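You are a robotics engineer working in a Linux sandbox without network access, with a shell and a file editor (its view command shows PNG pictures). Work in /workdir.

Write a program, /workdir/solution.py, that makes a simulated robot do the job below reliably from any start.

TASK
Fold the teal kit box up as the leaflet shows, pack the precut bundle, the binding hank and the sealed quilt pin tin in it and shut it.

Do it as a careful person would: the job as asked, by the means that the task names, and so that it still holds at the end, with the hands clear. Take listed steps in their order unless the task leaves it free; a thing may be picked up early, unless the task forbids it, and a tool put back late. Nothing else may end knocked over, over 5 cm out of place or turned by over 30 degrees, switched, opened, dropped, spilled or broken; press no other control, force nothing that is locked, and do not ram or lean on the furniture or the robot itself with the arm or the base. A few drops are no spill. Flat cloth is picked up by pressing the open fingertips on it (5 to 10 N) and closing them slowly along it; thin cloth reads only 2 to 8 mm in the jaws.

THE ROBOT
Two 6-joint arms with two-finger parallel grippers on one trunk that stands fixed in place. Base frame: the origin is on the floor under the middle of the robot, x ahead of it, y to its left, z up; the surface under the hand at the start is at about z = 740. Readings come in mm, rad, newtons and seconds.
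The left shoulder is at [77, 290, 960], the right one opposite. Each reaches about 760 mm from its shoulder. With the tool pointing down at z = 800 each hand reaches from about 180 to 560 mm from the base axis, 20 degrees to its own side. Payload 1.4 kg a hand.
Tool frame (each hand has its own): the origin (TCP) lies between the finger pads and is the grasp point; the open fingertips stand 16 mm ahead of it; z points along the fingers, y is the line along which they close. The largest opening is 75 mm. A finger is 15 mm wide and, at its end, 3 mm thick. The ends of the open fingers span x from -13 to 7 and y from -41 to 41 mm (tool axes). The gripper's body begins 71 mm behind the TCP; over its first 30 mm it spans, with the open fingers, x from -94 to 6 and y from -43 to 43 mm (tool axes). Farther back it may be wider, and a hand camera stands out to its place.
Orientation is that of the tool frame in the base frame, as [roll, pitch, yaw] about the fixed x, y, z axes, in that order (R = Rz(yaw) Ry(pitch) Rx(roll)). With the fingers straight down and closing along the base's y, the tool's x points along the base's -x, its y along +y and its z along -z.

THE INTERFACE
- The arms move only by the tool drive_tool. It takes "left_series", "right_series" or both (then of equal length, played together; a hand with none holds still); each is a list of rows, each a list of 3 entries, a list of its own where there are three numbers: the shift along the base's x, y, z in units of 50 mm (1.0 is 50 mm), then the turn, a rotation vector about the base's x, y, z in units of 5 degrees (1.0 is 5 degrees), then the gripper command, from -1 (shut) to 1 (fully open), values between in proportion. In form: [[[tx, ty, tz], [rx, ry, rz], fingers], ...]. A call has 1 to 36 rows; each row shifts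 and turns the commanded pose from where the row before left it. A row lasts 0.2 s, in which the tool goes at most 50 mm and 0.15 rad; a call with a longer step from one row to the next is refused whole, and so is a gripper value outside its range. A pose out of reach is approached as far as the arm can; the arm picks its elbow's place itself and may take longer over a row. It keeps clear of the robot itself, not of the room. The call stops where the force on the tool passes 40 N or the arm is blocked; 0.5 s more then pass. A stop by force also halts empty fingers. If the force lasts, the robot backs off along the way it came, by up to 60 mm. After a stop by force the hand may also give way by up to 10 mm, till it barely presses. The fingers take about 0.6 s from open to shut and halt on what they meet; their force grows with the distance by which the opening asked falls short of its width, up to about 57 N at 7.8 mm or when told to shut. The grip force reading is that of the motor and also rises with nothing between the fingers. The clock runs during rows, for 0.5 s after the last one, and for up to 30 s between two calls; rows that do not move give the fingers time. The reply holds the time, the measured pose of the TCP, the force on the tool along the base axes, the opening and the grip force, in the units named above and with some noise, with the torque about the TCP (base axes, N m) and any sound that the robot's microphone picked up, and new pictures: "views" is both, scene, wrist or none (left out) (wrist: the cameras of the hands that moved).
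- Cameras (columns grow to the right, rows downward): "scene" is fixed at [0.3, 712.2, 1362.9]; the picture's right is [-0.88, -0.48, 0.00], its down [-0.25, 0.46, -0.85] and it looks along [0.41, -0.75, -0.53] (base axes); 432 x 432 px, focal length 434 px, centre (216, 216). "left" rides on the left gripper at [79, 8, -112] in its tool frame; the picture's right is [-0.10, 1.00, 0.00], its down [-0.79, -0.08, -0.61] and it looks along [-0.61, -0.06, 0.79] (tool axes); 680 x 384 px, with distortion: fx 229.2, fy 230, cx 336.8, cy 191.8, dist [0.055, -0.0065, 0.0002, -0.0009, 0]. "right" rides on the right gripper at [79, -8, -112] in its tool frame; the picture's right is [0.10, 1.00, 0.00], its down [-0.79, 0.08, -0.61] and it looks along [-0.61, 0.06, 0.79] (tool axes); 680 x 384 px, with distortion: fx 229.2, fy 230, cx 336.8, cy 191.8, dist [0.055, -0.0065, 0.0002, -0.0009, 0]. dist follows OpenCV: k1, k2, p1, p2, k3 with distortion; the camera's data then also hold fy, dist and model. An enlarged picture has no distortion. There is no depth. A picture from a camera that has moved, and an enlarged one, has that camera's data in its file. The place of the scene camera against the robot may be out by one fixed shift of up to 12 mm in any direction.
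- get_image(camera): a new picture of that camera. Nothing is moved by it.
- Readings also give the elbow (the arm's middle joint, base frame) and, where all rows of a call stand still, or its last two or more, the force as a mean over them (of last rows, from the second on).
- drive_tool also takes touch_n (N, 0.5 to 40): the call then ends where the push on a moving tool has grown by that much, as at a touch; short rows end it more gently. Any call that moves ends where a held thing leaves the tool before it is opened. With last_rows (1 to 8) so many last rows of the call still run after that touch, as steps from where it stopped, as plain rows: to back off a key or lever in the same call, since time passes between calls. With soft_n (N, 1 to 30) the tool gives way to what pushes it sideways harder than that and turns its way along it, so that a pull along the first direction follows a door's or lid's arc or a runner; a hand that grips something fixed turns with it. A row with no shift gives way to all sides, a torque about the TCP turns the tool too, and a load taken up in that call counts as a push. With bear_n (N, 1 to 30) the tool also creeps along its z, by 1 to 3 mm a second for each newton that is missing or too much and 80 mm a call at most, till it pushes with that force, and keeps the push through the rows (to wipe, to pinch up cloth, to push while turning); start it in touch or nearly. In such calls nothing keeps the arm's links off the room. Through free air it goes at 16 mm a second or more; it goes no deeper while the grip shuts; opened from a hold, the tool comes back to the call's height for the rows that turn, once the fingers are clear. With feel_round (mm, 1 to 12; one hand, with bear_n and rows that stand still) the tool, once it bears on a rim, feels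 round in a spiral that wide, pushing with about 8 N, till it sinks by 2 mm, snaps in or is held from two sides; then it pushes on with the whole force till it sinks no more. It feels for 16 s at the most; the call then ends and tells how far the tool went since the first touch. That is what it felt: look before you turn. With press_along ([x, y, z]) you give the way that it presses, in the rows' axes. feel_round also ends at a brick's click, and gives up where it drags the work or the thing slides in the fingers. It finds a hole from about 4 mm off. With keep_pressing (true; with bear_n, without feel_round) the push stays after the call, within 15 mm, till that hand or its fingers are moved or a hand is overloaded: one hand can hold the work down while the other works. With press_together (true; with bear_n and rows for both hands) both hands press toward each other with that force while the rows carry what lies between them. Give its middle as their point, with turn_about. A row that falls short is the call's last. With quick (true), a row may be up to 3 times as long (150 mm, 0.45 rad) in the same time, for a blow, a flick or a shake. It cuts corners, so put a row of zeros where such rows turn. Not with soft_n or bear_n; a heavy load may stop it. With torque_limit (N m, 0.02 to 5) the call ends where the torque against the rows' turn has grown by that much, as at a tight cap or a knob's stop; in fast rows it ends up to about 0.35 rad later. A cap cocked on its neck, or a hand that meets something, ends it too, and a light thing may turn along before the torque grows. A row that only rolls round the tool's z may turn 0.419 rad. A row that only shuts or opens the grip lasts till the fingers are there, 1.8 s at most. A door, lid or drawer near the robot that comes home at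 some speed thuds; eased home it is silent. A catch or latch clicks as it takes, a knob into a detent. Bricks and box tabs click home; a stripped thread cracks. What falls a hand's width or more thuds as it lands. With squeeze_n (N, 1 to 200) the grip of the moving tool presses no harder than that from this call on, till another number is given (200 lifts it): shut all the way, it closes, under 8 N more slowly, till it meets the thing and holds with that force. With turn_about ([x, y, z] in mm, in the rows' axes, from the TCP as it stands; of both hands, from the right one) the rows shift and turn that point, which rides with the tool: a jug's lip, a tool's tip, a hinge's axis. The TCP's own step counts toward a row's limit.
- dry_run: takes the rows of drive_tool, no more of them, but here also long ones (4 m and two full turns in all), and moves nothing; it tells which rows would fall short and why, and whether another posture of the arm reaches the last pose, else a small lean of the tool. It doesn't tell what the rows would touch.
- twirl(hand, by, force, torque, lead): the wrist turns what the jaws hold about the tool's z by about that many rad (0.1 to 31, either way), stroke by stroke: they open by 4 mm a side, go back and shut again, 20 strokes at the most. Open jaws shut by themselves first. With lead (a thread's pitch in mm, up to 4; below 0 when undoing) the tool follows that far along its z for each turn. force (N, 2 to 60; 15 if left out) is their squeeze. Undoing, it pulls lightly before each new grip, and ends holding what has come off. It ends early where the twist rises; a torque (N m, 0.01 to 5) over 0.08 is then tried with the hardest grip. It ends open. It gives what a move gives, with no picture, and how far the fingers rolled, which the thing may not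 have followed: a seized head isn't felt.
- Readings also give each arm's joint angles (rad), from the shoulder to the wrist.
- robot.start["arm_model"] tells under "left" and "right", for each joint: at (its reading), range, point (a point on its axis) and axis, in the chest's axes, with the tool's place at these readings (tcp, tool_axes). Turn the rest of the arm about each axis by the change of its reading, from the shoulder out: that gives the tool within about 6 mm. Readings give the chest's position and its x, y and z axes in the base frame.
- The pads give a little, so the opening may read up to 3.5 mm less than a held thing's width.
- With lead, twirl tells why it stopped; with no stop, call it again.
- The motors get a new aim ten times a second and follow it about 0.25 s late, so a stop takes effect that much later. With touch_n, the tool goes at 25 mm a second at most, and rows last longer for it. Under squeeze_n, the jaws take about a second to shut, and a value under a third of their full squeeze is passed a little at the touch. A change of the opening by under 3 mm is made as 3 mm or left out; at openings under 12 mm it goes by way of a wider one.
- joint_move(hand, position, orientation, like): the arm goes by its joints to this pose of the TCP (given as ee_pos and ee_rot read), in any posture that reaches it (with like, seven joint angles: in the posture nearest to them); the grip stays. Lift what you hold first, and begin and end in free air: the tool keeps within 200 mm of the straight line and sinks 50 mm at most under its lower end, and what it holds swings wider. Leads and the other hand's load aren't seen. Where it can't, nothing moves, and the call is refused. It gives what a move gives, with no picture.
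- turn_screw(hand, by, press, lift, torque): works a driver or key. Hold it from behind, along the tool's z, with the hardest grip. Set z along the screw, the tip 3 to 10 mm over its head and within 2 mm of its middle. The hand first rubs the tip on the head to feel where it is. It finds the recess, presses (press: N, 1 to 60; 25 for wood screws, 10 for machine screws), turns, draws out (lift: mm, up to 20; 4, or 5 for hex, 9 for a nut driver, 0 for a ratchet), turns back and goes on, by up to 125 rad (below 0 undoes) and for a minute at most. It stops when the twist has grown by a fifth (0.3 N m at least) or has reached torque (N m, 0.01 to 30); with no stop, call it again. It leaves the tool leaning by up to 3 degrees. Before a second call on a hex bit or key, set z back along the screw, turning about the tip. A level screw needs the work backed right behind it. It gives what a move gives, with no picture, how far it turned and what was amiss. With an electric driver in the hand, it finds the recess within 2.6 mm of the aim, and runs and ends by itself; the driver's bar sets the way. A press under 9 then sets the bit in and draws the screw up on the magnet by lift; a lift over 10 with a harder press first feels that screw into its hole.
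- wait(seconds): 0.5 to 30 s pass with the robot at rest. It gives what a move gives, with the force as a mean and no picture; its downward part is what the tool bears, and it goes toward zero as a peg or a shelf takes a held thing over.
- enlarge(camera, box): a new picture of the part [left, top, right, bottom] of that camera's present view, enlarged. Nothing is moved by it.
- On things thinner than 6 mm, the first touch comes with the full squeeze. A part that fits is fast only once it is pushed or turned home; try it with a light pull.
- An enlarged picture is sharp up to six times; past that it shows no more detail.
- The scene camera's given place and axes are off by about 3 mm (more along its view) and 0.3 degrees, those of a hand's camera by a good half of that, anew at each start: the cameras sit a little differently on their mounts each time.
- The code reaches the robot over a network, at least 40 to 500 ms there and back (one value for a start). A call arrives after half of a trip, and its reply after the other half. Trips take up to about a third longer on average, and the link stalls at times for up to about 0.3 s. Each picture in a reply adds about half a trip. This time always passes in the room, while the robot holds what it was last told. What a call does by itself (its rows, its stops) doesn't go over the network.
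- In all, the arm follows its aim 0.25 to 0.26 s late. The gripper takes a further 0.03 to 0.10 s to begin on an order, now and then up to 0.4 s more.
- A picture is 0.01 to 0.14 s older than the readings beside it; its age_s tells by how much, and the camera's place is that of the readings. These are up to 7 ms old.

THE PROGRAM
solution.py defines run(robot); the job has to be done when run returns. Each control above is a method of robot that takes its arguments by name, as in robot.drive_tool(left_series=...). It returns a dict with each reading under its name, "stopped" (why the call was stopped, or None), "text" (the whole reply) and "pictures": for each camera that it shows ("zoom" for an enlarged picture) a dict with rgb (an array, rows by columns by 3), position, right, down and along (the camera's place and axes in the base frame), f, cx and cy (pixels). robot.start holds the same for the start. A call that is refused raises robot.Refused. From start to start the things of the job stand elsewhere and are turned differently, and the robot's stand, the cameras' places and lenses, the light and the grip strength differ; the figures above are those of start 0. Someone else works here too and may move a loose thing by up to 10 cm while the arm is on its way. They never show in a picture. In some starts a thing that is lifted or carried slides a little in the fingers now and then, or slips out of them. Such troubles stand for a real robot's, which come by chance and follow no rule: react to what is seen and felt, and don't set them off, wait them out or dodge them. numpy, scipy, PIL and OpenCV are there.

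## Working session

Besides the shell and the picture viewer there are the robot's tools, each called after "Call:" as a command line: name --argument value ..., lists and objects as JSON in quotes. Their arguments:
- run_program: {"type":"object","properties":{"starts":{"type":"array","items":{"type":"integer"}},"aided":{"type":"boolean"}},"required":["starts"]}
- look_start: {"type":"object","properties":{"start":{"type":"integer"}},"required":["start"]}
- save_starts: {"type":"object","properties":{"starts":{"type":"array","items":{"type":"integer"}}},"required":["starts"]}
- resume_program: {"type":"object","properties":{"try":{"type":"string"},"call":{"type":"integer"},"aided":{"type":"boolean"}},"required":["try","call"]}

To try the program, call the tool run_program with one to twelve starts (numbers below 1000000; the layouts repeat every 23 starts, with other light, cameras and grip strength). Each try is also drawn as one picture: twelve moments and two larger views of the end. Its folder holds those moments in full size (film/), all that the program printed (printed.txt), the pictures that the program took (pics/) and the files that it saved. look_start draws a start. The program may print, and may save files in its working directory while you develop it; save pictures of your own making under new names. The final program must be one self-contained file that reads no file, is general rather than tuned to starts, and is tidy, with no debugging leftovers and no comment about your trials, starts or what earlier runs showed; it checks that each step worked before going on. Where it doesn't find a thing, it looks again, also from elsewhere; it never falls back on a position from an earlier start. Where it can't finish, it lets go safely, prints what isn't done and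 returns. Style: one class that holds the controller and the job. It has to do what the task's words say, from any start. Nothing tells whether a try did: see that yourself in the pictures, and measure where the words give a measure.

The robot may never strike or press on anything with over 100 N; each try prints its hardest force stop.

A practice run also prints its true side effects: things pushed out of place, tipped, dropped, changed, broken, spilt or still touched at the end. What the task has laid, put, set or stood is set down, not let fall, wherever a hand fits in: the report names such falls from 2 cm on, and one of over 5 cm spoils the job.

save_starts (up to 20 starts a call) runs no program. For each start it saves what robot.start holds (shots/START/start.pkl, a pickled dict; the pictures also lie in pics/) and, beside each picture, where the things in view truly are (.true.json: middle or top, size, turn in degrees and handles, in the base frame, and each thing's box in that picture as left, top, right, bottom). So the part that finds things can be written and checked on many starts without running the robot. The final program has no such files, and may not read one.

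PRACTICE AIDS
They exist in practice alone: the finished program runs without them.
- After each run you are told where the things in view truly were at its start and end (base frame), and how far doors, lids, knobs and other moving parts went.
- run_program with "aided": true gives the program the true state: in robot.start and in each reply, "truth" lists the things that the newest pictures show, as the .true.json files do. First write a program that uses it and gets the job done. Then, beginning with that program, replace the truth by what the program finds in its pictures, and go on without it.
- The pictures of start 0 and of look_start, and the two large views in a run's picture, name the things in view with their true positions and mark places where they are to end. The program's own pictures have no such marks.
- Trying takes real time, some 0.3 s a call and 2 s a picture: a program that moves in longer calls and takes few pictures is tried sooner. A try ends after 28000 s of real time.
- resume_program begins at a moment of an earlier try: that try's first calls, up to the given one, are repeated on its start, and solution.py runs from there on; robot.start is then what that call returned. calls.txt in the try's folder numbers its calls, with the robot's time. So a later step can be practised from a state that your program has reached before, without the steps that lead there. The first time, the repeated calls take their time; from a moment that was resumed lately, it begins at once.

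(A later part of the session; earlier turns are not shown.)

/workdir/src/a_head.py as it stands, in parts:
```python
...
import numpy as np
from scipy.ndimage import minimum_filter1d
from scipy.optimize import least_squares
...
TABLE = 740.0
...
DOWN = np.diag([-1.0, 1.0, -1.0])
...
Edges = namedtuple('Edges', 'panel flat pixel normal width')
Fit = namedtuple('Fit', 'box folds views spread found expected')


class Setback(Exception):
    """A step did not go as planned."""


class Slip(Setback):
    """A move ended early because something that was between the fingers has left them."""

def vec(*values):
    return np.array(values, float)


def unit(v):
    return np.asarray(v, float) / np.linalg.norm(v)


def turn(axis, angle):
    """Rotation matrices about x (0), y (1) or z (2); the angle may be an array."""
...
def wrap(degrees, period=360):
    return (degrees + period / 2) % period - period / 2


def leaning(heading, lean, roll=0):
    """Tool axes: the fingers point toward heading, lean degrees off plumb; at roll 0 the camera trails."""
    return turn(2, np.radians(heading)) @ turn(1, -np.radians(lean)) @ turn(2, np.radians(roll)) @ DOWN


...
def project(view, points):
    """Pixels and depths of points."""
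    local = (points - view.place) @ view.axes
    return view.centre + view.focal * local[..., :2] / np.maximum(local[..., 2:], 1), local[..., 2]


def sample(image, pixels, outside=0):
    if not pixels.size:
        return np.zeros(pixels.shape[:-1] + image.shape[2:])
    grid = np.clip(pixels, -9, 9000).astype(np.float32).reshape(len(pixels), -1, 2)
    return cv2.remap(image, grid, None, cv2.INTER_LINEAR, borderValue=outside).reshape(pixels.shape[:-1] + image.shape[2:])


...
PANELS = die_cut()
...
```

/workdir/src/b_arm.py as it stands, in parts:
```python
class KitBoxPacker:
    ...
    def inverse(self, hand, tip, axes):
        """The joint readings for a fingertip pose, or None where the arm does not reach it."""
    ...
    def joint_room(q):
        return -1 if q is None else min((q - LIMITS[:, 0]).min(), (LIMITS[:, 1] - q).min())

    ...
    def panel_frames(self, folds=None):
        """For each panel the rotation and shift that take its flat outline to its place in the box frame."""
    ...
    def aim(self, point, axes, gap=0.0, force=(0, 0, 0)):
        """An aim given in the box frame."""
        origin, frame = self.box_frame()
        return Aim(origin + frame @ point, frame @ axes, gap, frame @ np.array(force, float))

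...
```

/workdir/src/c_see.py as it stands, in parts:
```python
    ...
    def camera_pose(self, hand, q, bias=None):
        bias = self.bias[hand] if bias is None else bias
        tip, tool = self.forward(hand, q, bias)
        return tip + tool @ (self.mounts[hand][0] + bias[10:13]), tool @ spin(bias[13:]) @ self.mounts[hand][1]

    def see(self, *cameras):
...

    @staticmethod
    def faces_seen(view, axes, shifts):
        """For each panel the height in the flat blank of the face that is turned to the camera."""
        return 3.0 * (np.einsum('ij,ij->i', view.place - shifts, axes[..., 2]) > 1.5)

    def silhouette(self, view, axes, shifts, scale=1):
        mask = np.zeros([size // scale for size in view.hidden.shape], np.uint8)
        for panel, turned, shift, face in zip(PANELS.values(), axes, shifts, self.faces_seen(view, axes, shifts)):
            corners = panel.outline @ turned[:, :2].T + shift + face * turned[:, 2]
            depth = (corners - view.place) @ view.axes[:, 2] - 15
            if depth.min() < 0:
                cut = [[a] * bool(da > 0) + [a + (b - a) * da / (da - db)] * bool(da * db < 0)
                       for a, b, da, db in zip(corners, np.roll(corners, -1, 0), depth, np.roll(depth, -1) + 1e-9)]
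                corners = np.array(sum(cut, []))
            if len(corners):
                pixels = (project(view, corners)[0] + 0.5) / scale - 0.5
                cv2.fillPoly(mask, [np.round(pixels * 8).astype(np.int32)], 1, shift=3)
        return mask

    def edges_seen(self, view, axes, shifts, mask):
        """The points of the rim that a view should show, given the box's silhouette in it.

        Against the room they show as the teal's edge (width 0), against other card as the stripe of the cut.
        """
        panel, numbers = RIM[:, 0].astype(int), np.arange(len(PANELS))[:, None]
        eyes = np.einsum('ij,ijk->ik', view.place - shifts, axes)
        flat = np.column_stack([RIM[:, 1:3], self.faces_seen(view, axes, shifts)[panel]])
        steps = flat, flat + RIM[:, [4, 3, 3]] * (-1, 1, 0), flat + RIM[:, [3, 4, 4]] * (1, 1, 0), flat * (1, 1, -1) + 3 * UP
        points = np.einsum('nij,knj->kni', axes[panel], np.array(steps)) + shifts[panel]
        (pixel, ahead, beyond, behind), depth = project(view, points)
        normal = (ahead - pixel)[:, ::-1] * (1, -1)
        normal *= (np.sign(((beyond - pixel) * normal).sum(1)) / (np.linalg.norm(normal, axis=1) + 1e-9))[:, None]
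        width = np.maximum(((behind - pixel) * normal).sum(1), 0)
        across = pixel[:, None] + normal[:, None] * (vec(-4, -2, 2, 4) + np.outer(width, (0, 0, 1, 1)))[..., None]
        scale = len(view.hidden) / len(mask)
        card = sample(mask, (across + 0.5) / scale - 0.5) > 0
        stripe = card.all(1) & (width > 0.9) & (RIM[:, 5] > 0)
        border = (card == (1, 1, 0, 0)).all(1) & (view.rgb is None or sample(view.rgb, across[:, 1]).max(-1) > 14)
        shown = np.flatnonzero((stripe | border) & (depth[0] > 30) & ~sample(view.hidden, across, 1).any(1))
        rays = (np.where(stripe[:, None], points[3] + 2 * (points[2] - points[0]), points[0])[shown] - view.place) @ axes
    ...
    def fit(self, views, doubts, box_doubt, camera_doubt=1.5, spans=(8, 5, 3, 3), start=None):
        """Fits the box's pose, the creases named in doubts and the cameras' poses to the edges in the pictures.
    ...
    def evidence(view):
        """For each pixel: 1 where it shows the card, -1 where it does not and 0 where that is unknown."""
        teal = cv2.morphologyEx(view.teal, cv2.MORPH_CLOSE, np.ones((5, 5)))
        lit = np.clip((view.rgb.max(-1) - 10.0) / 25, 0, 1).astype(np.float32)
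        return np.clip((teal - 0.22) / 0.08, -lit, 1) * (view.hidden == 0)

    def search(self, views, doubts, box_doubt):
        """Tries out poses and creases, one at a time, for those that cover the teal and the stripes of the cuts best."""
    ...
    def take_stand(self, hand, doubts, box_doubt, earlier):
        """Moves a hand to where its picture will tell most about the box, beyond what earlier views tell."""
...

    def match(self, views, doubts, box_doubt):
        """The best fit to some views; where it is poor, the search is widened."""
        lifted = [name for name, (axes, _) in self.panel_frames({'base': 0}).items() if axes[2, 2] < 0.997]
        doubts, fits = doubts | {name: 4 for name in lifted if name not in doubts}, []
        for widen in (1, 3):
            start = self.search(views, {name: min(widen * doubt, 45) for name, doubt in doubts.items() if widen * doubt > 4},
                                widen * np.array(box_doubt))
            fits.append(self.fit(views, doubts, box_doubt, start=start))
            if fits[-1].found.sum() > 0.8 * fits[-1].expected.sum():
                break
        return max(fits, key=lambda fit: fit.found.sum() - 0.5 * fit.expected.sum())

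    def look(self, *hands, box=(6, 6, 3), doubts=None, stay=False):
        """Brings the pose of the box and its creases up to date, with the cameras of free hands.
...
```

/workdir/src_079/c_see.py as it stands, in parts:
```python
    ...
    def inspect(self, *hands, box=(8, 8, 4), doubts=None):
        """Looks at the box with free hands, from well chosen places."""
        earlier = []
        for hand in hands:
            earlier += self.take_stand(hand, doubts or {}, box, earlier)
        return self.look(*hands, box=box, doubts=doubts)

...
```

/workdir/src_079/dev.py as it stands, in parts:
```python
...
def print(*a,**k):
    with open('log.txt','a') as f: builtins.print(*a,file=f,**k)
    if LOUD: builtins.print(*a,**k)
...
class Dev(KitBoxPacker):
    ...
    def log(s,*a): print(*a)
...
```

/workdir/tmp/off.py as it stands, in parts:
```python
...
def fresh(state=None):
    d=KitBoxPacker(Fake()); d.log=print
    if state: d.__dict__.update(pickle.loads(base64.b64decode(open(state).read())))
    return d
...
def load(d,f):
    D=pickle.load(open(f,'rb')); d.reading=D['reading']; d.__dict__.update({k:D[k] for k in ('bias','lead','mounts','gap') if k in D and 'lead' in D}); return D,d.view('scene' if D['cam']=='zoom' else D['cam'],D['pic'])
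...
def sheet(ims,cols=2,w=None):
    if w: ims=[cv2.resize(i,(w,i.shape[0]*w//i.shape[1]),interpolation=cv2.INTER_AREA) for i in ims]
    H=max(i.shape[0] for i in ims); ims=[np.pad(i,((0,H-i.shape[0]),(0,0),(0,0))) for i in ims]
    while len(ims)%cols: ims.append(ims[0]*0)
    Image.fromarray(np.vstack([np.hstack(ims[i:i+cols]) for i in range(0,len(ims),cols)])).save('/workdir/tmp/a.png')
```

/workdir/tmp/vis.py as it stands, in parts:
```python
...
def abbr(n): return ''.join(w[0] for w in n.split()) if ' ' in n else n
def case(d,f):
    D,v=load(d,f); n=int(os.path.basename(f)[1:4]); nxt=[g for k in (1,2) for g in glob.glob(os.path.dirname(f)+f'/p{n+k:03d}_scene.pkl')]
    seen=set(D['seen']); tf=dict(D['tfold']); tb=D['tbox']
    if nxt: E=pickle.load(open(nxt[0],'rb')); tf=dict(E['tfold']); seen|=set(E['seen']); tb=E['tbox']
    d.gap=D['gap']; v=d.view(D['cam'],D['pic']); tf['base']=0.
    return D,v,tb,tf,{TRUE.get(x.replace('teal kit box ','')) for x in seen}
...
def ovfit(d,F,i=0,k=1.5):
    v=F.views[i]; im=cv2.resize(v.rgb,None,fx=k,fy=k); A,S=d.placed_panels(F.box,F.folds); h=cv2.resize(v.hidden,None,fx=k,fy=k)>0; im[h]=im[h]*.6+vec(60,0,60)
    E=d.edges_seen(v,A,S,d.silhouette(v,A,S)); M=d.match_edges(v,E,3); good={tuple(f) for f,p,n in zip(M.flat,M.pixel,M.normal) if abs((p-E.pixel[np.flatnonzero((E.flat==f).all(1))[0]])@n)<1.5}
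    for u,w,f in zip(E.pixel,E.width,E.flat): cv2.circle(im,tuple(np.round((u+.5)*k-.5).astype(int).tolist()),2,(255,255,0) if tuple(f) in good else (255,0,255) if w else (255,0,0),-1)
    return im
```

```bash
cd /workdir && cat > tmp/v4.py <<'EOF'
exec(open('/workdir/tmp/vis.py').read())
d=fresh(); ims=[]
for f in ('076_start19/p063_right','076_start19/p083_left','076_start19/p126_left','076_start19/p127_right'):
    D,v,tb,tf,seen=case(d,f'/workdir/runs/{f}.pkl'); d.box=tb+(5,-2,0); d.fold=dict(tf)
    F=d.fit([v],{n:4 for n in PANELS if n!='base'},(6,6,2)); print(f,F.found.sum(),F.expected.sum(),F.box-tb,{abbr(n):(round(a),round(tf[n])) for n,a in F.folds.items() if abs(a-tf[n])>2.5})
    im=ovfit(d,F,0,2); u=project(F.views[0],d.aim(vec(0,30,50),DOWN).tip)[0]*2; x=int(np.clip(u[0]-350,0,im.shape[1]-700)); y=int(np.clip(u[1]-250,0,im.shape[0]-500)); ims.append(im[y:y+500,x:x+700])
sheet(ims)
EOF
python3 tmp/v4.py
```

```text
076_start19/p063_right 216 243 [5.3 1.2 0.5] {}
076_start19/p083_left 223 232 [ 7.7 -0.3  0.2] {'lbe': (94, 91)}
076_start19/p126_left 224 242 [ 5.3 -3.2  0.3] {}
076_start19/p127_right 210 255 [ 9.9 -1.6  0.2] {'back': (96, 91), 'lid': (88, 91)}
```

View /workdir/tmp/a.png

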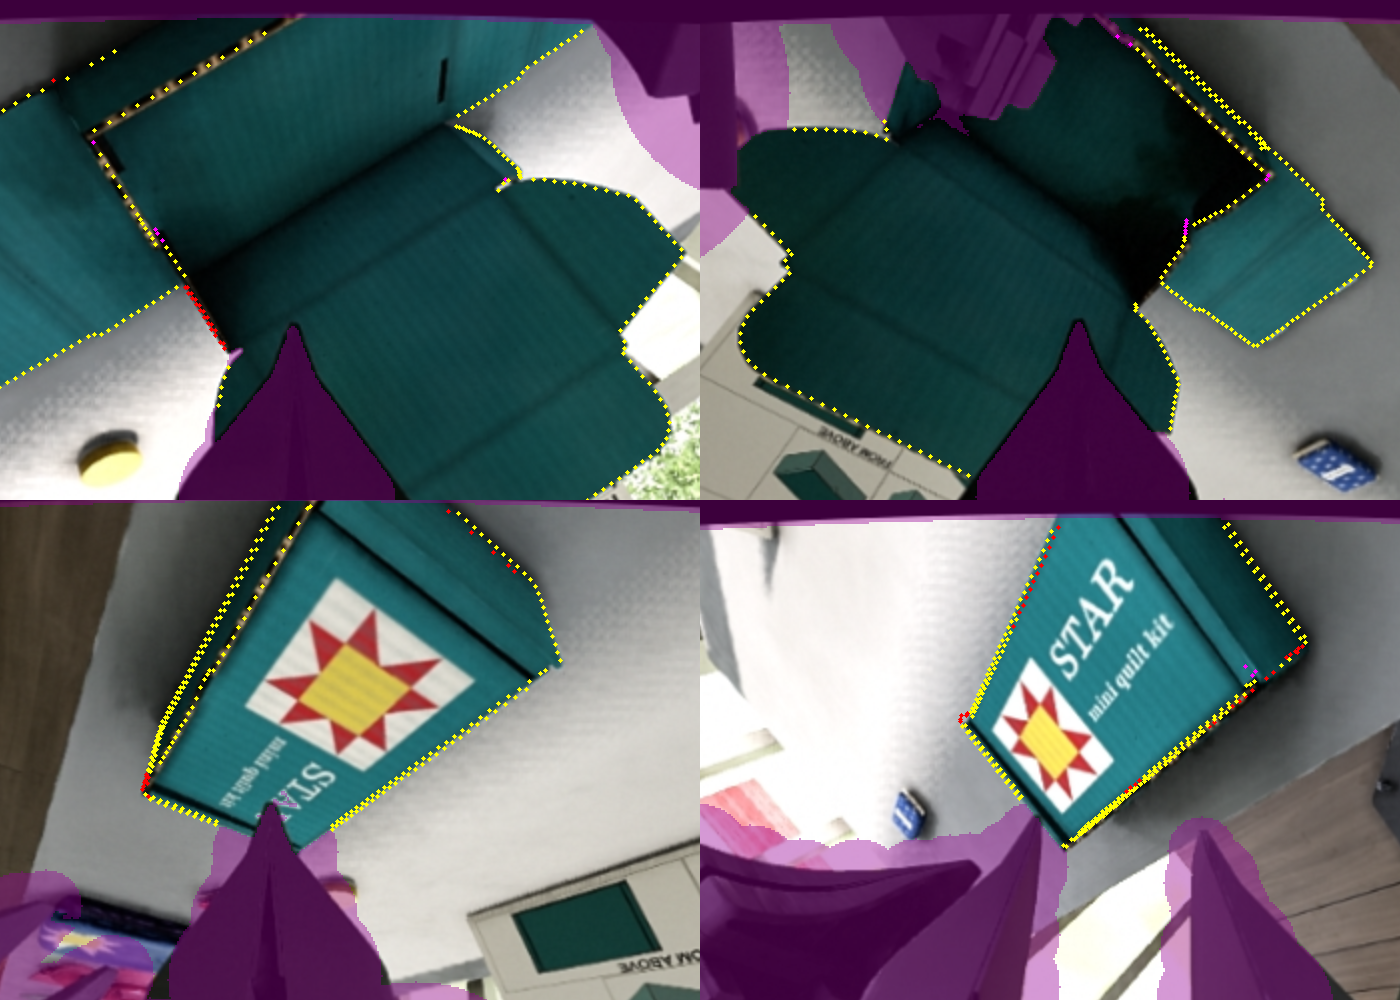

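```bash
cd /workdir && python3 - <<'EOF'
import json,glob
for s in range(23):
    T={}
    for f in glob.glob(f'shots/{s}/pics/*.true.json'):
        for t in json.load(open(f))['things']: T[t['name']]=t
    if s==0:
        for n,t in T.items():
            if 'kit box ' not in n: print(n,{k:v for k,v in t.items() if k not in('name','box')})
    def g(k):
        t=[t for n,t in T.items() if k(n)]
        return '%4.0f %4.0f %4.0f'%(*t[0]['centre'][:2],t[0].get('yaw',0)) if t and 'centre' in t[0] else str(t and t[0].get('top'))
    print(s,'|',g(lambda n:n=='teal kit box'),'| B',g(lambda n:'bundle' in n),'| T',g(lambda n:' tin' in n),'| H',g(lambda n:'hank' in n),'| L',g(lambda n:'leaflet' in n),'|',[(n[:8],[round(x) for x in t['centre'][:2]]) for n,t in T.items() if 'centre' in t and not any(k in n for k in('kit box','bundle',' tin','hank','leaflet')) and abs(t['centre'][1])<620])
EOF
```

```text
teal kit box {'centre': [469.0, -41.0, 741.0], 'size': [196.0, 118.0, 3.0], 'yaw': -78.0, 'tilt': 0, 'foot_top_z': [740.0, 743.0]}
precut bundle {'centre': [696.0, -241.0, 749.0], 'size': [55.0, 96.0, 17.0], 'yaw': 114.0, 'tilt': 0, 'foot_top_z': [740.0, 757.0]}
binding hank {'centre': [536.0, 334.0, 748.0], 'size': [42.0, 92.0, 16.0], 'yaw': -50.0, 'tilt': 0, 'foot_top_z': [740.0, 756.0]}
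sealed quilt pin tin {'centre': [349.0, -256.0, 748.0], 'size': [48.0, 48.0, 17.0], 'yaw': 41.0, 'tilt': 0, 'foot_top_z': [740.0, 757.0]}
0 |  469  -41  -78 | B  696 -241  114 | T  349 -256   41 | H  536  334  -50 | L [] | []
1 |  333  -12 -104 | B  353 -318    8 | T  505 -233  179 | H  355  470  179 | L [] | []
2 |  470   -6  171 | B  428 -388 -169 | T  564 -302 -106 | H  381  271  124 | L [] | []
3 |  492  -56  -29 | B  455 -296  -27 | T  573 -385   86 | H  398  295   54 | L [] | []
4 |  378  -37 -101 | B  504 -330 -103 | T  341 -346   68 | H  532  245  167 | L [] | []
5 |  494 -114   47 | B  437 -497  -69 | T  553 -367  127 | H  392  183 -110 | L [] | []
6 |  556  -23  128 | B  513 -376   61 | T  407 -305  -92 | H  514  280 -102 | L [] | []
7 |  374  -50  -73 | B  403 -444    0 | T  470 -321   67 | H  399  366 -159 | L [] | []
8 |  428 -149  -54 | B  400 -429   41 | T  599 -393  -46 | H  415  269 -146 | L [] | []
9 |  433   20  -77 | B  584 -229   41 | T  329 -187 -178 | H  368  390   42 | L [] | []
10 |  395  -17  -10 | B  414 -349  -56 | T  596 -189   88 | H  334  365   35 | L [] | [('folded t', [383, -541])]
11 |  453   14  -39 | B  403 -265  -13 | T  544 -280 -140 | H  419  354  -94 | L [] | [('folded t', [433, -541])]
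12 |  442 -181  -71 | B  381 -439  145 | T  665 -326  -13 | H  444  306 -136 | L [] | []
13 |  494   54  -36 | B  598 -246 -160 | T  472 -220 -107 | H  461  381  121 | L [] | [('folded t', [483, -490])]
14 |  500   75   89 | B  365 -275  124 | T  606 -156   17 | H  410  415  -68 | L [] | []
15 |  357  -57  -82 | B  336 -371  165 | T  425 -336  -11 | H  320  260 -139 | L [] | []
16 |  426  -43 -122 | B  462 -337 -164 | T  647 -335  -80 | H  414  366  138 | L [] | []
17 |  351   81 -112 | B  540 -211  -17 | T  334 -304  -49 | H  369  431  140 | L [] | []
18 |  405  -23  -66 | B  337 -279  -69 | T  489 -305 -166 | H  467  264  -67 | L [] | []
19 |  463  -45  -81 | B  567 -341   65 | T  630 -224 -167 | H  555  411 -178 | L [] | []
20 |  362   67  -93 | B  404 -324 -148 | T  565 -218  159 | H  421  372  -14 | L [] | []
21 |  434 -104  -74 | B  433 -404  -16 | T  650 -379   25 | H  558  278  111 | L [] | []
22 |  440 -160  -67 | B  583 -505   73 | T  321 -343 -175 | H  456  231  158 | L [] | []
```

```bash
cd /workdir && python3 - <<'EOF'
import json,glob,collections
import numpy as np, cv2
from PIL import Image
S=collections.defaultdict(set); rows=[]
for s in range(23):
    row=[]
    best={}
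    for f in glob.glob(f'shots/{s}/pics/*.true.json'):
        J=json.load(open(f)); im=np.array(Image.open(f.replace('.true.json','.png')).convert('RGB'))
        for t in J['things']:
            if 'kit box ' not in t['name'] and 'size' in t: S[t['name']].add(tuple(t['size']))
            bk=[k for k in t if 'box' in k]
            for k in ('bundle','hank',' tin'):
                if k in t['name'] and bk:
                    l,tp,r,b=t[bk[0]]; a=(r-l)*(b-tp)
                    if l>0 and tp>0 and r<im.shape[1] and b<im.shape[0] and a>best.get(k,(0,))[0]:
                        c=((l+r)/2,(tp+b)/2); h=int(max(r-l,b-tp)*.75)+4
                        best[k]=(a,cv2.resize(cv2.getRectSubPix(im,(2*h,2*h),c),(100,100),interpolation=cv2.INTER_CUBIC))
    rows.append(np.vstack([best.get(k,(0,np.zeros((100,100,3),'u1')))[1] for k in('bundle','hank',' tin')]))
rows.append(rows[0]*0)
Image.fromarray(np.vstack([np.hstack(rows[:12]),np.hstack(rows[12:])])).save('tmp/a.png')
for k,v in S.items(): print(k,list(v)[:4])
EOF
```

```text
teal kit box [(196.0, 118.0, 3.0)]
precut bundle [(55.0, 96.0, 17.0)]
binding hank [(42.0, 92.0, 16.0)]
sealed quilt pin tin [(48.0, 48.0, 17.0)]
folded t-shirt [(189.0, 229.0, 21.0)]
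```

View /workdir/tmp/a.png

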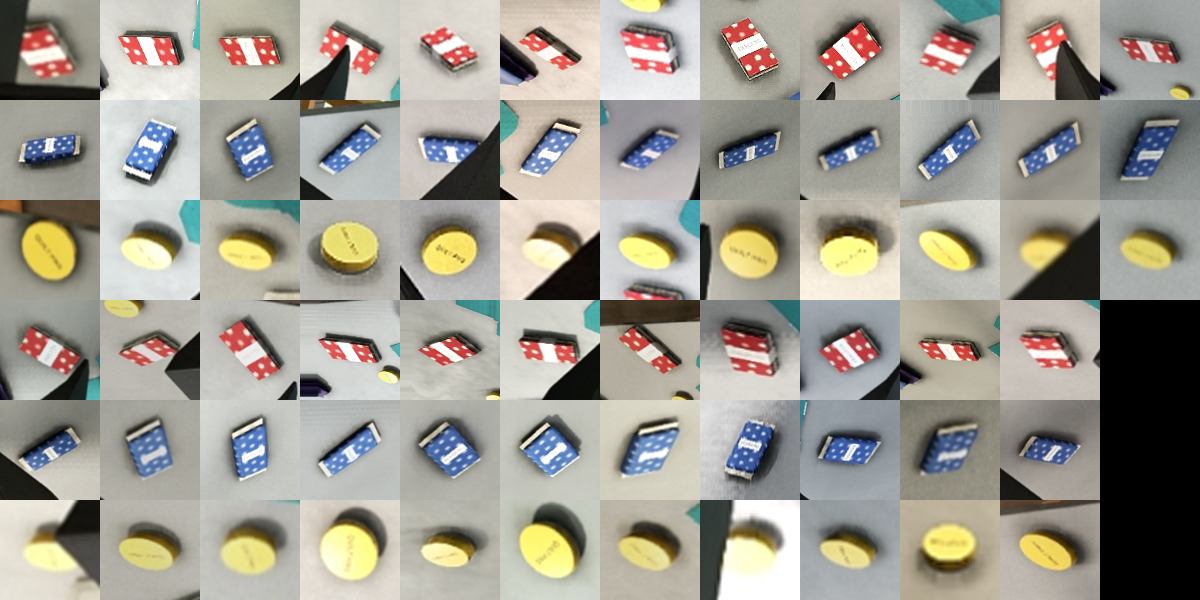

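```bash
cd /workdir
cat > tmp/v5.py <<'EOF'
exec(open('/workdir/tmp/vis.py').read())
d=fresh(); ims=[]
for run in ('079_start0','079_start10','079_start12','076_start19'):
    fs=sorted(glob.glob(f'/workdir/runs/{run}/p0[0-2]*.pkl')); fs=[f for f in fs if 'scene' in f][:1]+[f for f in fs if 'scene' not in f and 'zoom' not in f][24:26]
    grid=np.stack(np.meshgrid(np.arange(180,900,4.),np.arange(-800,700,4.),757.),-1)[:,:,0]; row=[]
    for f in fs:
        D,v=load(d,f); u,dep=project(v,grid); im=sample(v.rgb,u); im[(sample(v.hidden,u,1)>0)|(dep<30)]=(60,0,60); row.append(np.rot90(im)[:,::-1])
    ims+=row
sheet([cv2.resize(i,None,fx=1.3,fy=1.3) for i in ims],3)
EOF
python3 tmp/v5.py
```

```text
(no output)
```

View /workdir/tmp/a.png

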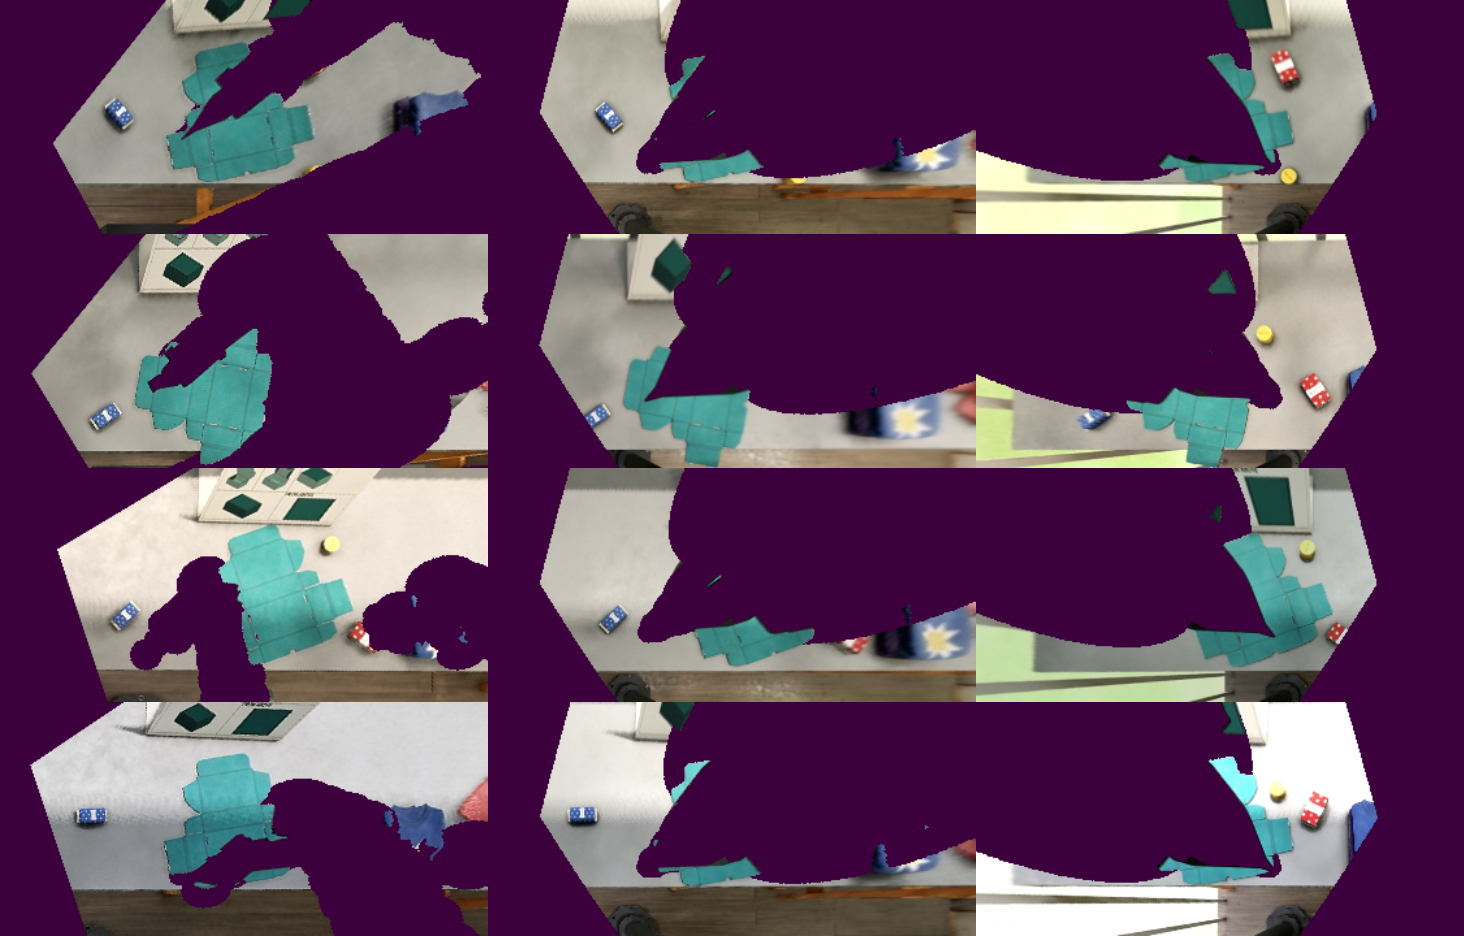

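```bash
cd /workdir && python3 - <<'EOF'
p='src/c_see.py'; s=open(p).read()
s=s.replace("""        return np.clip((teal - 0.22) / 0.08, -lit, 1) * (view.hidden == 0)""","""        lit[binary_fill_holes(teal > 0.25)] = 0
        return np.clip((teal - 0.22) / 0.08, -lit, 1) * (view.hidden == 0)""")
s=s.replace("""        \"\"\"For each pixel: 1 where it shows the card, -1 where it does not and 0 where that is unknown.\"\"\"""","""        \"\"\"For each pixel: 1 where it shows the card, -1 where it does not and 0 where it is dark, hidden or may be print.\"\"\"""")
i=s.index("    def match(self")
s=s[:i]+'''    @staticmethod
    def unsure(fit, doubts):
        """The creases in much doubt that a fit has not settled."""
        shares = dict(zip(PANELS, (fit.found + 1) / (fit.expected + 1)))
        return [name for name, spread in zip(doubts, fit.spread[3:]) if doubts[name] >= 10 and (spread > 4 or shares[name] < 0.6)]

    def match(self, views, doubts, box_doubt):
        """The best fit to some views; where it is poor, the search is widened."""
        lifted = [name for name, (axes, _) in self.panel_frames({'base': 0}).items() if axes[2, 2] < 0.997]
        doubts, fits = doubts | {name: 4 for name in lifted if name not in doubts}, []
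        for widen in (1, 3):
            start = self.search(views, {name: min(widen * doubt, 45) for name, doubt in doubts.items() if widen * doubt > 4},
                                widen * np.array(box_doubt))
            fits.append(self.fit(views, doubts, box_doubt, start=start))
            if fits[-1].found.sum() > 0.87 * fits[-1].expected.sum() and not self.unsure(fits[-1], doubts):
                break
        return max(fits, key=lambda fit: fit.found.sum() - 0.6 * fit.expected.sum())

    def look(self, *hands, box=(6, 6, 3), doubts=None, stay=False):
        """Brings the pose of the box and its creases up to date, with the cameras of free hands.

        Doubts say how far off they may be. The hands go from one viewpoint to another until the pictures agree;
        with stay, the first pictures are taken from where they are.
        """
        views, doubts = [], doubts or {}
        for attempt in range(4):
            for hand in hands:
                if attempt or not stay:
                    self.take_stand(hand, doubts, box, views)
                views += self.see(hand)
            fit = self.match(views, doubts, box)
            agrees = fit.found.sum() > max(60, (0.8 - 0.05 * attempt) * fit.expected.sum()) and fit.spread[:3].max() < 2.5
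            self.log('  seen', fit.found.sum(), fit.expected.sum(), fit.spread[:3 + len(doubts)], self.unsure(fit, doubts))
            if agrees and (attempt > 1 or not self.unsure(fit, doubts)):
                self.box = vec(*fit.box[:2], wrap(fit.box[2]))
                self.fold.update(fit.folds)
                return views
        raise Setback('the box is not to be made out in the pictures')
'''
open(p,'w').write(s)
p='src/a_head.py'; s=open(p).read()
s=s.replace("from scipy.ndimage import minimum_filter1d","from scipy.ndimage import binary_fill_holes, minimum_filter1d")
s=s.replace("""Fit = namedtuple('Fit', 'box folds views spread found expected')
""","""Fit = namedtuple('Fit', 'box folds views spread found expected')
Item = namedtuple('Item', 'length width band level colour place')

# Size, the width of its paper band, the height at which its colour shows, that colour, and its place in the box.
ITEMS = {
    'precut bundle': Item(96, 55, 22, 17, lambda r, g, b: (r - np.maximum(g, b)) / (r + 14) / 0.45, (32, 5, 3)),
    'binding hank': Item(82, 42, 0, 10, lambda r, g, b: (b - np.maximum(r, g)) / (b + 14) / 0.35, (-39, 5, 3)),
    'pin tin': Item(48, 48, 0, 11, lambda r, g, b: (np.minimum(r, g) - b) / (g + 14) / 0.3, (30, 12, 20))}
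""")
open(p,'w').write(s)
EOF
cat > src/c_tell.py <<'EOF'

    # ---------------------------------------------------------------- seeing the loose things

    @staticmethod
    def from_above(views, grid, paint):
        """For each view what paint makes of its colours at the points of a grid; NaN where it does not show them."""
        layers = []
        for view in views:
            pixel, depth = project(view, grid)
            shown = (sample(view.hidden, pixel, 1) == 0) & (depth > 30)
            layers.append(np.where(shown, paint(*np.moveaxis(sample(view.rgb, pixel).astype(np.float32), -1, 0)), np.nan))
        return np.array(layers)

    def find_item(self, name, views, middle, span, floor=TABLE):
        """Where, within span of a point, an item's shape covers its colour best: x, y and its heading, or None."""
        item, cell = ITEMS[name], 2 if span < 250 else 4
        steps, near = np.arange(-span - 70, span + 71, cell), np.arange(-72, 73, cell)
        grid = np.stack(np.meshgrid(middle[0] + steps, middle[1] + steps, floor + item.level), -1)[:, :, 0]

        def paint(*rgb):
            vivid = np.ptp(rgb, axis=0) / (np.max(rgb, 0) + 14) * (np.minimum(rgb[1], 1.15 * rgb[2]) < 1.25 * rgb[0] + 4)
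            own = np.clip(item.colour(*rgb), 0, 1)
            return np.array([own, np.maximum(own, np.clip(2.5 * vivid - 0.5, 0, 1))]) - 0.4

        layers = self.from_above(views, grid, paint)
        own, other = (np.nansum(layers, 0) / np.maximum(np.isfinite(layers).sum(0), 1)).astype(np.float32)
        allowed = (np.abs(grid[..., :2] - middle[:2]).max(-1) <= span) & (grid[..., 0] > self.table_edge - 10)
        found = []
        for heading in range(0, 180, 3) if item.length > item.width else [0]:
            along, across = np.abs(np.tensordot(turn(2, np.radians(-heading))[:2, :2], np.meshgrid(near, near), 1))
            beyond = np.maximum(along - item.length / 2, across - item.width / 2)
            if item.length == item.width:
                beyond = np.hypot(along, across) - item.width / 2
            shape = np.clip(0.5 - beyond / cell, 0, 1) * np.where(along < item.band / 2, -0.5, 1)
            ring = (beyond > 3) & (beyond < 18)
            score = cv2.filter2D(own, -1, shape / np.abs(shape).sum()) - cv2.filter2D(other, -1, ring / ring.sum())
            best = np.unravel_index(np.argmax(np.where(allowed, score, -9)), score.shape)
            found.append((score[best], *grid[best][:2], heading))
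        self.log('  item', name, np.round(max(found), 2).tolist())
        return np.array(max(found)[1:]) if max(found)[0] > 0.5 else None
EOF
cat > tmp/v6.py <<'EOF'
exec(open('/workdir/tmp/vis.py').read())
from multiprocessing import Pool
d=fresh(); NAME={'pin tin':'sealed quilt pin tin'}
def one(f):
    D,v=load(d,f); out=[]; d.table_edge=float([l for l in open(os.path.dirname(f)+'/log.txt') if l.startswith('edge')][0].split()[1])
    for n in ITEMS:
        t=D['T'].get(NAME.get(n,n))
        if not t: continue
        c=vec(*t['centre']); u,dep=project(v,c+np.array([[0,0,0],[45,0,0],[-45,0,0],[0,45,0],[0,-45,0.]])); vis=(sample(v.hidden,u,1)==0)&(dep>30)
        s=unit(c-v.place); L=[]; d.log=lambda *a:L.append(a[-1]); t0=time.time(); d.find_item(n,[v],vec(500,0),700); g=L[-1]
        if vis.all() and s[2]<-.4: d.find_item(n,[v],c,150); l=L[-1]; sh=unit(s[:2]); e=vec(*l[1:3])-c[:2]-(5,-2); out.append((n,1,g[0],np.hypot(*(g[1:3]-c[:2])),l[0],e@sh,np.cross(np.r_[sh,0],np.r_[e,0])[2],wrap(l[3]-t['yaw']-90,180),np.degrees(np.arccos(-s[2])),np.linalg.norm(c-v.place),f,time.time()-t0))
        elif np.hypot(*(g[1:3]-c[:2]))>90: out.append((n,0,g[0],g[1:3],f))
    return out
fs=[f for r in sorted(glob.glob('/workdir/runs/07[69]_*')) for f in sorted(glob.glob(r+'/p0[0-4]*_[lr]*.pkl'))[8:30:2]]
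with Pool(2) as P: R=sum(P.map(one,fs),[])
np.set_printoptions(precision=2)
for n in ITEMS:
    A=[r for r in R if r[0]==n and r[1]]; X=np.array([r[2:10] for r in A]); print(n,len(A),'time %.1f'%np.mean([r[-1] for r in A]))
    for q in (0,10,50,90,100): print('   ',np.percentile(X,q,axis=0))
    print('   wrong',[(r[10][14:-4],r[2],round(r[3])) for r in A if r[3]>20])
    print('   false',[(r[4][14:-4],r[2],r[3]) for r in sorted([r for r in R if r[0]==n and not r[1]],key=lambda r:-r[2])[:4]])
EOF
python3 tmp/v6.py
```

```text
precut bundle 12 time 0.9
    [  0.62   2.83   0.63 -14.99  -6.57  -1.    35.88 235.05]
    [  0.67   4.12   0.68 -11.    -6.57   1.    47.16 237.5 ]
    [  0.7    5.7    0.71  -4.87  -4.88   2.    60.33 412.09]
    [  0.82   9.67   0.83   1.11   3.07   2.    64.13 532.18]
    [  0.82  11.7    0.83   1.77   7.01   2.    66.08 558.28]
   wrong []
   false [('079_start0/p030_left', 0.46, [734.0, -326.0]), ('079_start6/p016_right', 0.4, [946.0, 650.0]), ('079_start10/p014_left', 0.38, [622.0, 698.0]), ('076_start19/p016_right', 0.33, [866.0, 554.0])]
binding hank 21 time 0.8
    [  0.56   1.41   0.56 -11.7  -10.83  -6.    21.12 220.85]
    [  0.62   3.     0.62 -11.07  -5.54  -2.    22.54 321.76]
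    [  0.66   8.     0.66  -4.93  -0.78   0.    43.16 387.53]
    [  0.7   13.04   0.72   4.77   2.31   2.    56.94 419.26]
    [  0.74  18.44   0.74   9.08   2.89   8.    65.68 621.84]
   wrong []
   false [('079_start10/p030_left', 0.55, [302.0, -682.0]), ('076_start1/p028_left', 0.52, [278.0, -594.0]), ('079_start0/p024_right', 0.52, [394.0, -622.0]), ('079_start2/p024_right', 0.52, [434.0, -626.0])]
pin tin 9 time 0.0
    [  0.44   1.41   0.45 -11.53 -10.36 -89.    44.49 313.47]
    [  0.59   1.88   0.6  -11.23  -8.99 -89.    46.48 343.1 ]
    [  0.64   8.6    0.64  -7.27  -6.36 -10.    53.11 406.61]
    [  0.78   9.24   0.79   3.95  -1.07  77.    63.42 487.17]
    [  0.84  10.     0.85   6.18  -0.43  77.    65.6  487.57]
   wrong []
   false [('076_start0/p026_left', 0.66, [426.0, -674.0]), ('079_start21/p026_left', 0.63, [358.0, -698.0]), ('076_start16/p026_left', 0.62, [370.0, -658.0]), ('076_start19/p022_right', 0.62, [430.0, -594.0])]
```

```bash
cd /workdir && cat > tmp/v7.py <<'EOF'
exec(open('/workdir/tmp/vis.py').read())
d=fresh(); D,v=load(d,sorted(glob.glob('/workdir/runs/079_start0/p0*_right.pkl'))[5]); d.gap={'left':0,'right':0}
grid=np.stack(np.meshgrid(np.arange(200,800,5.),np.arange(-750,300,5.),740.),-1)[:,:,0]; ims=[]
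for tip,lean,head in (((360,-330,990),18,0),((400,-330,1000),25,0),((330,-380,950),0,-10),((450,-200,960),15,-70),((450,-220,960),25,-60),((440,-420,960),20,50)):
    q=d.inverse('right',vec(*tip),leaning(head,lean)); 
    if q is None: print(tip,'no'); continue
    w=v._replace(**dict(zip(('place','axes'),d.camera_pose('right',q)))); u,dep=project(w,grid); ok=(sample(v.hidden,u,1)==0)&(dep>30)
    print(tip,d.joint_room(q),w.place); im=np.dstack([ok*200]*3).astype('u1'); im[::20]=(255,0,0); im[:,::20]=(255,0,0); ims.append(cv2.resize(np.rot90(im)[:,::-1],None,fx=1.5,fy=1.5,interpolation=0))
sheet(ims,3)
EOF
python3 tmp/v7.py
```

```text
(360, -330, 990) 0.39097051459830134 [ 245.7 -338.2 1087. ]
(400, -330, 1000) 0.49935687600929035 [ 274.7 -338.2 1082.3]
(330, -380, 950) 0.22434926554861923 [ 251.  -374.4 1077.6]
(450, -200, 960) 0.07024518770247457 [ 405.  -100.3 1062.9]
(450, -220, 960) 0.2095521869663013 [ 380.3 -115.6 1042.3]
(440, -420, 960) 0.2224673891649238 [ 370.7 -515.3 1053. ]
```

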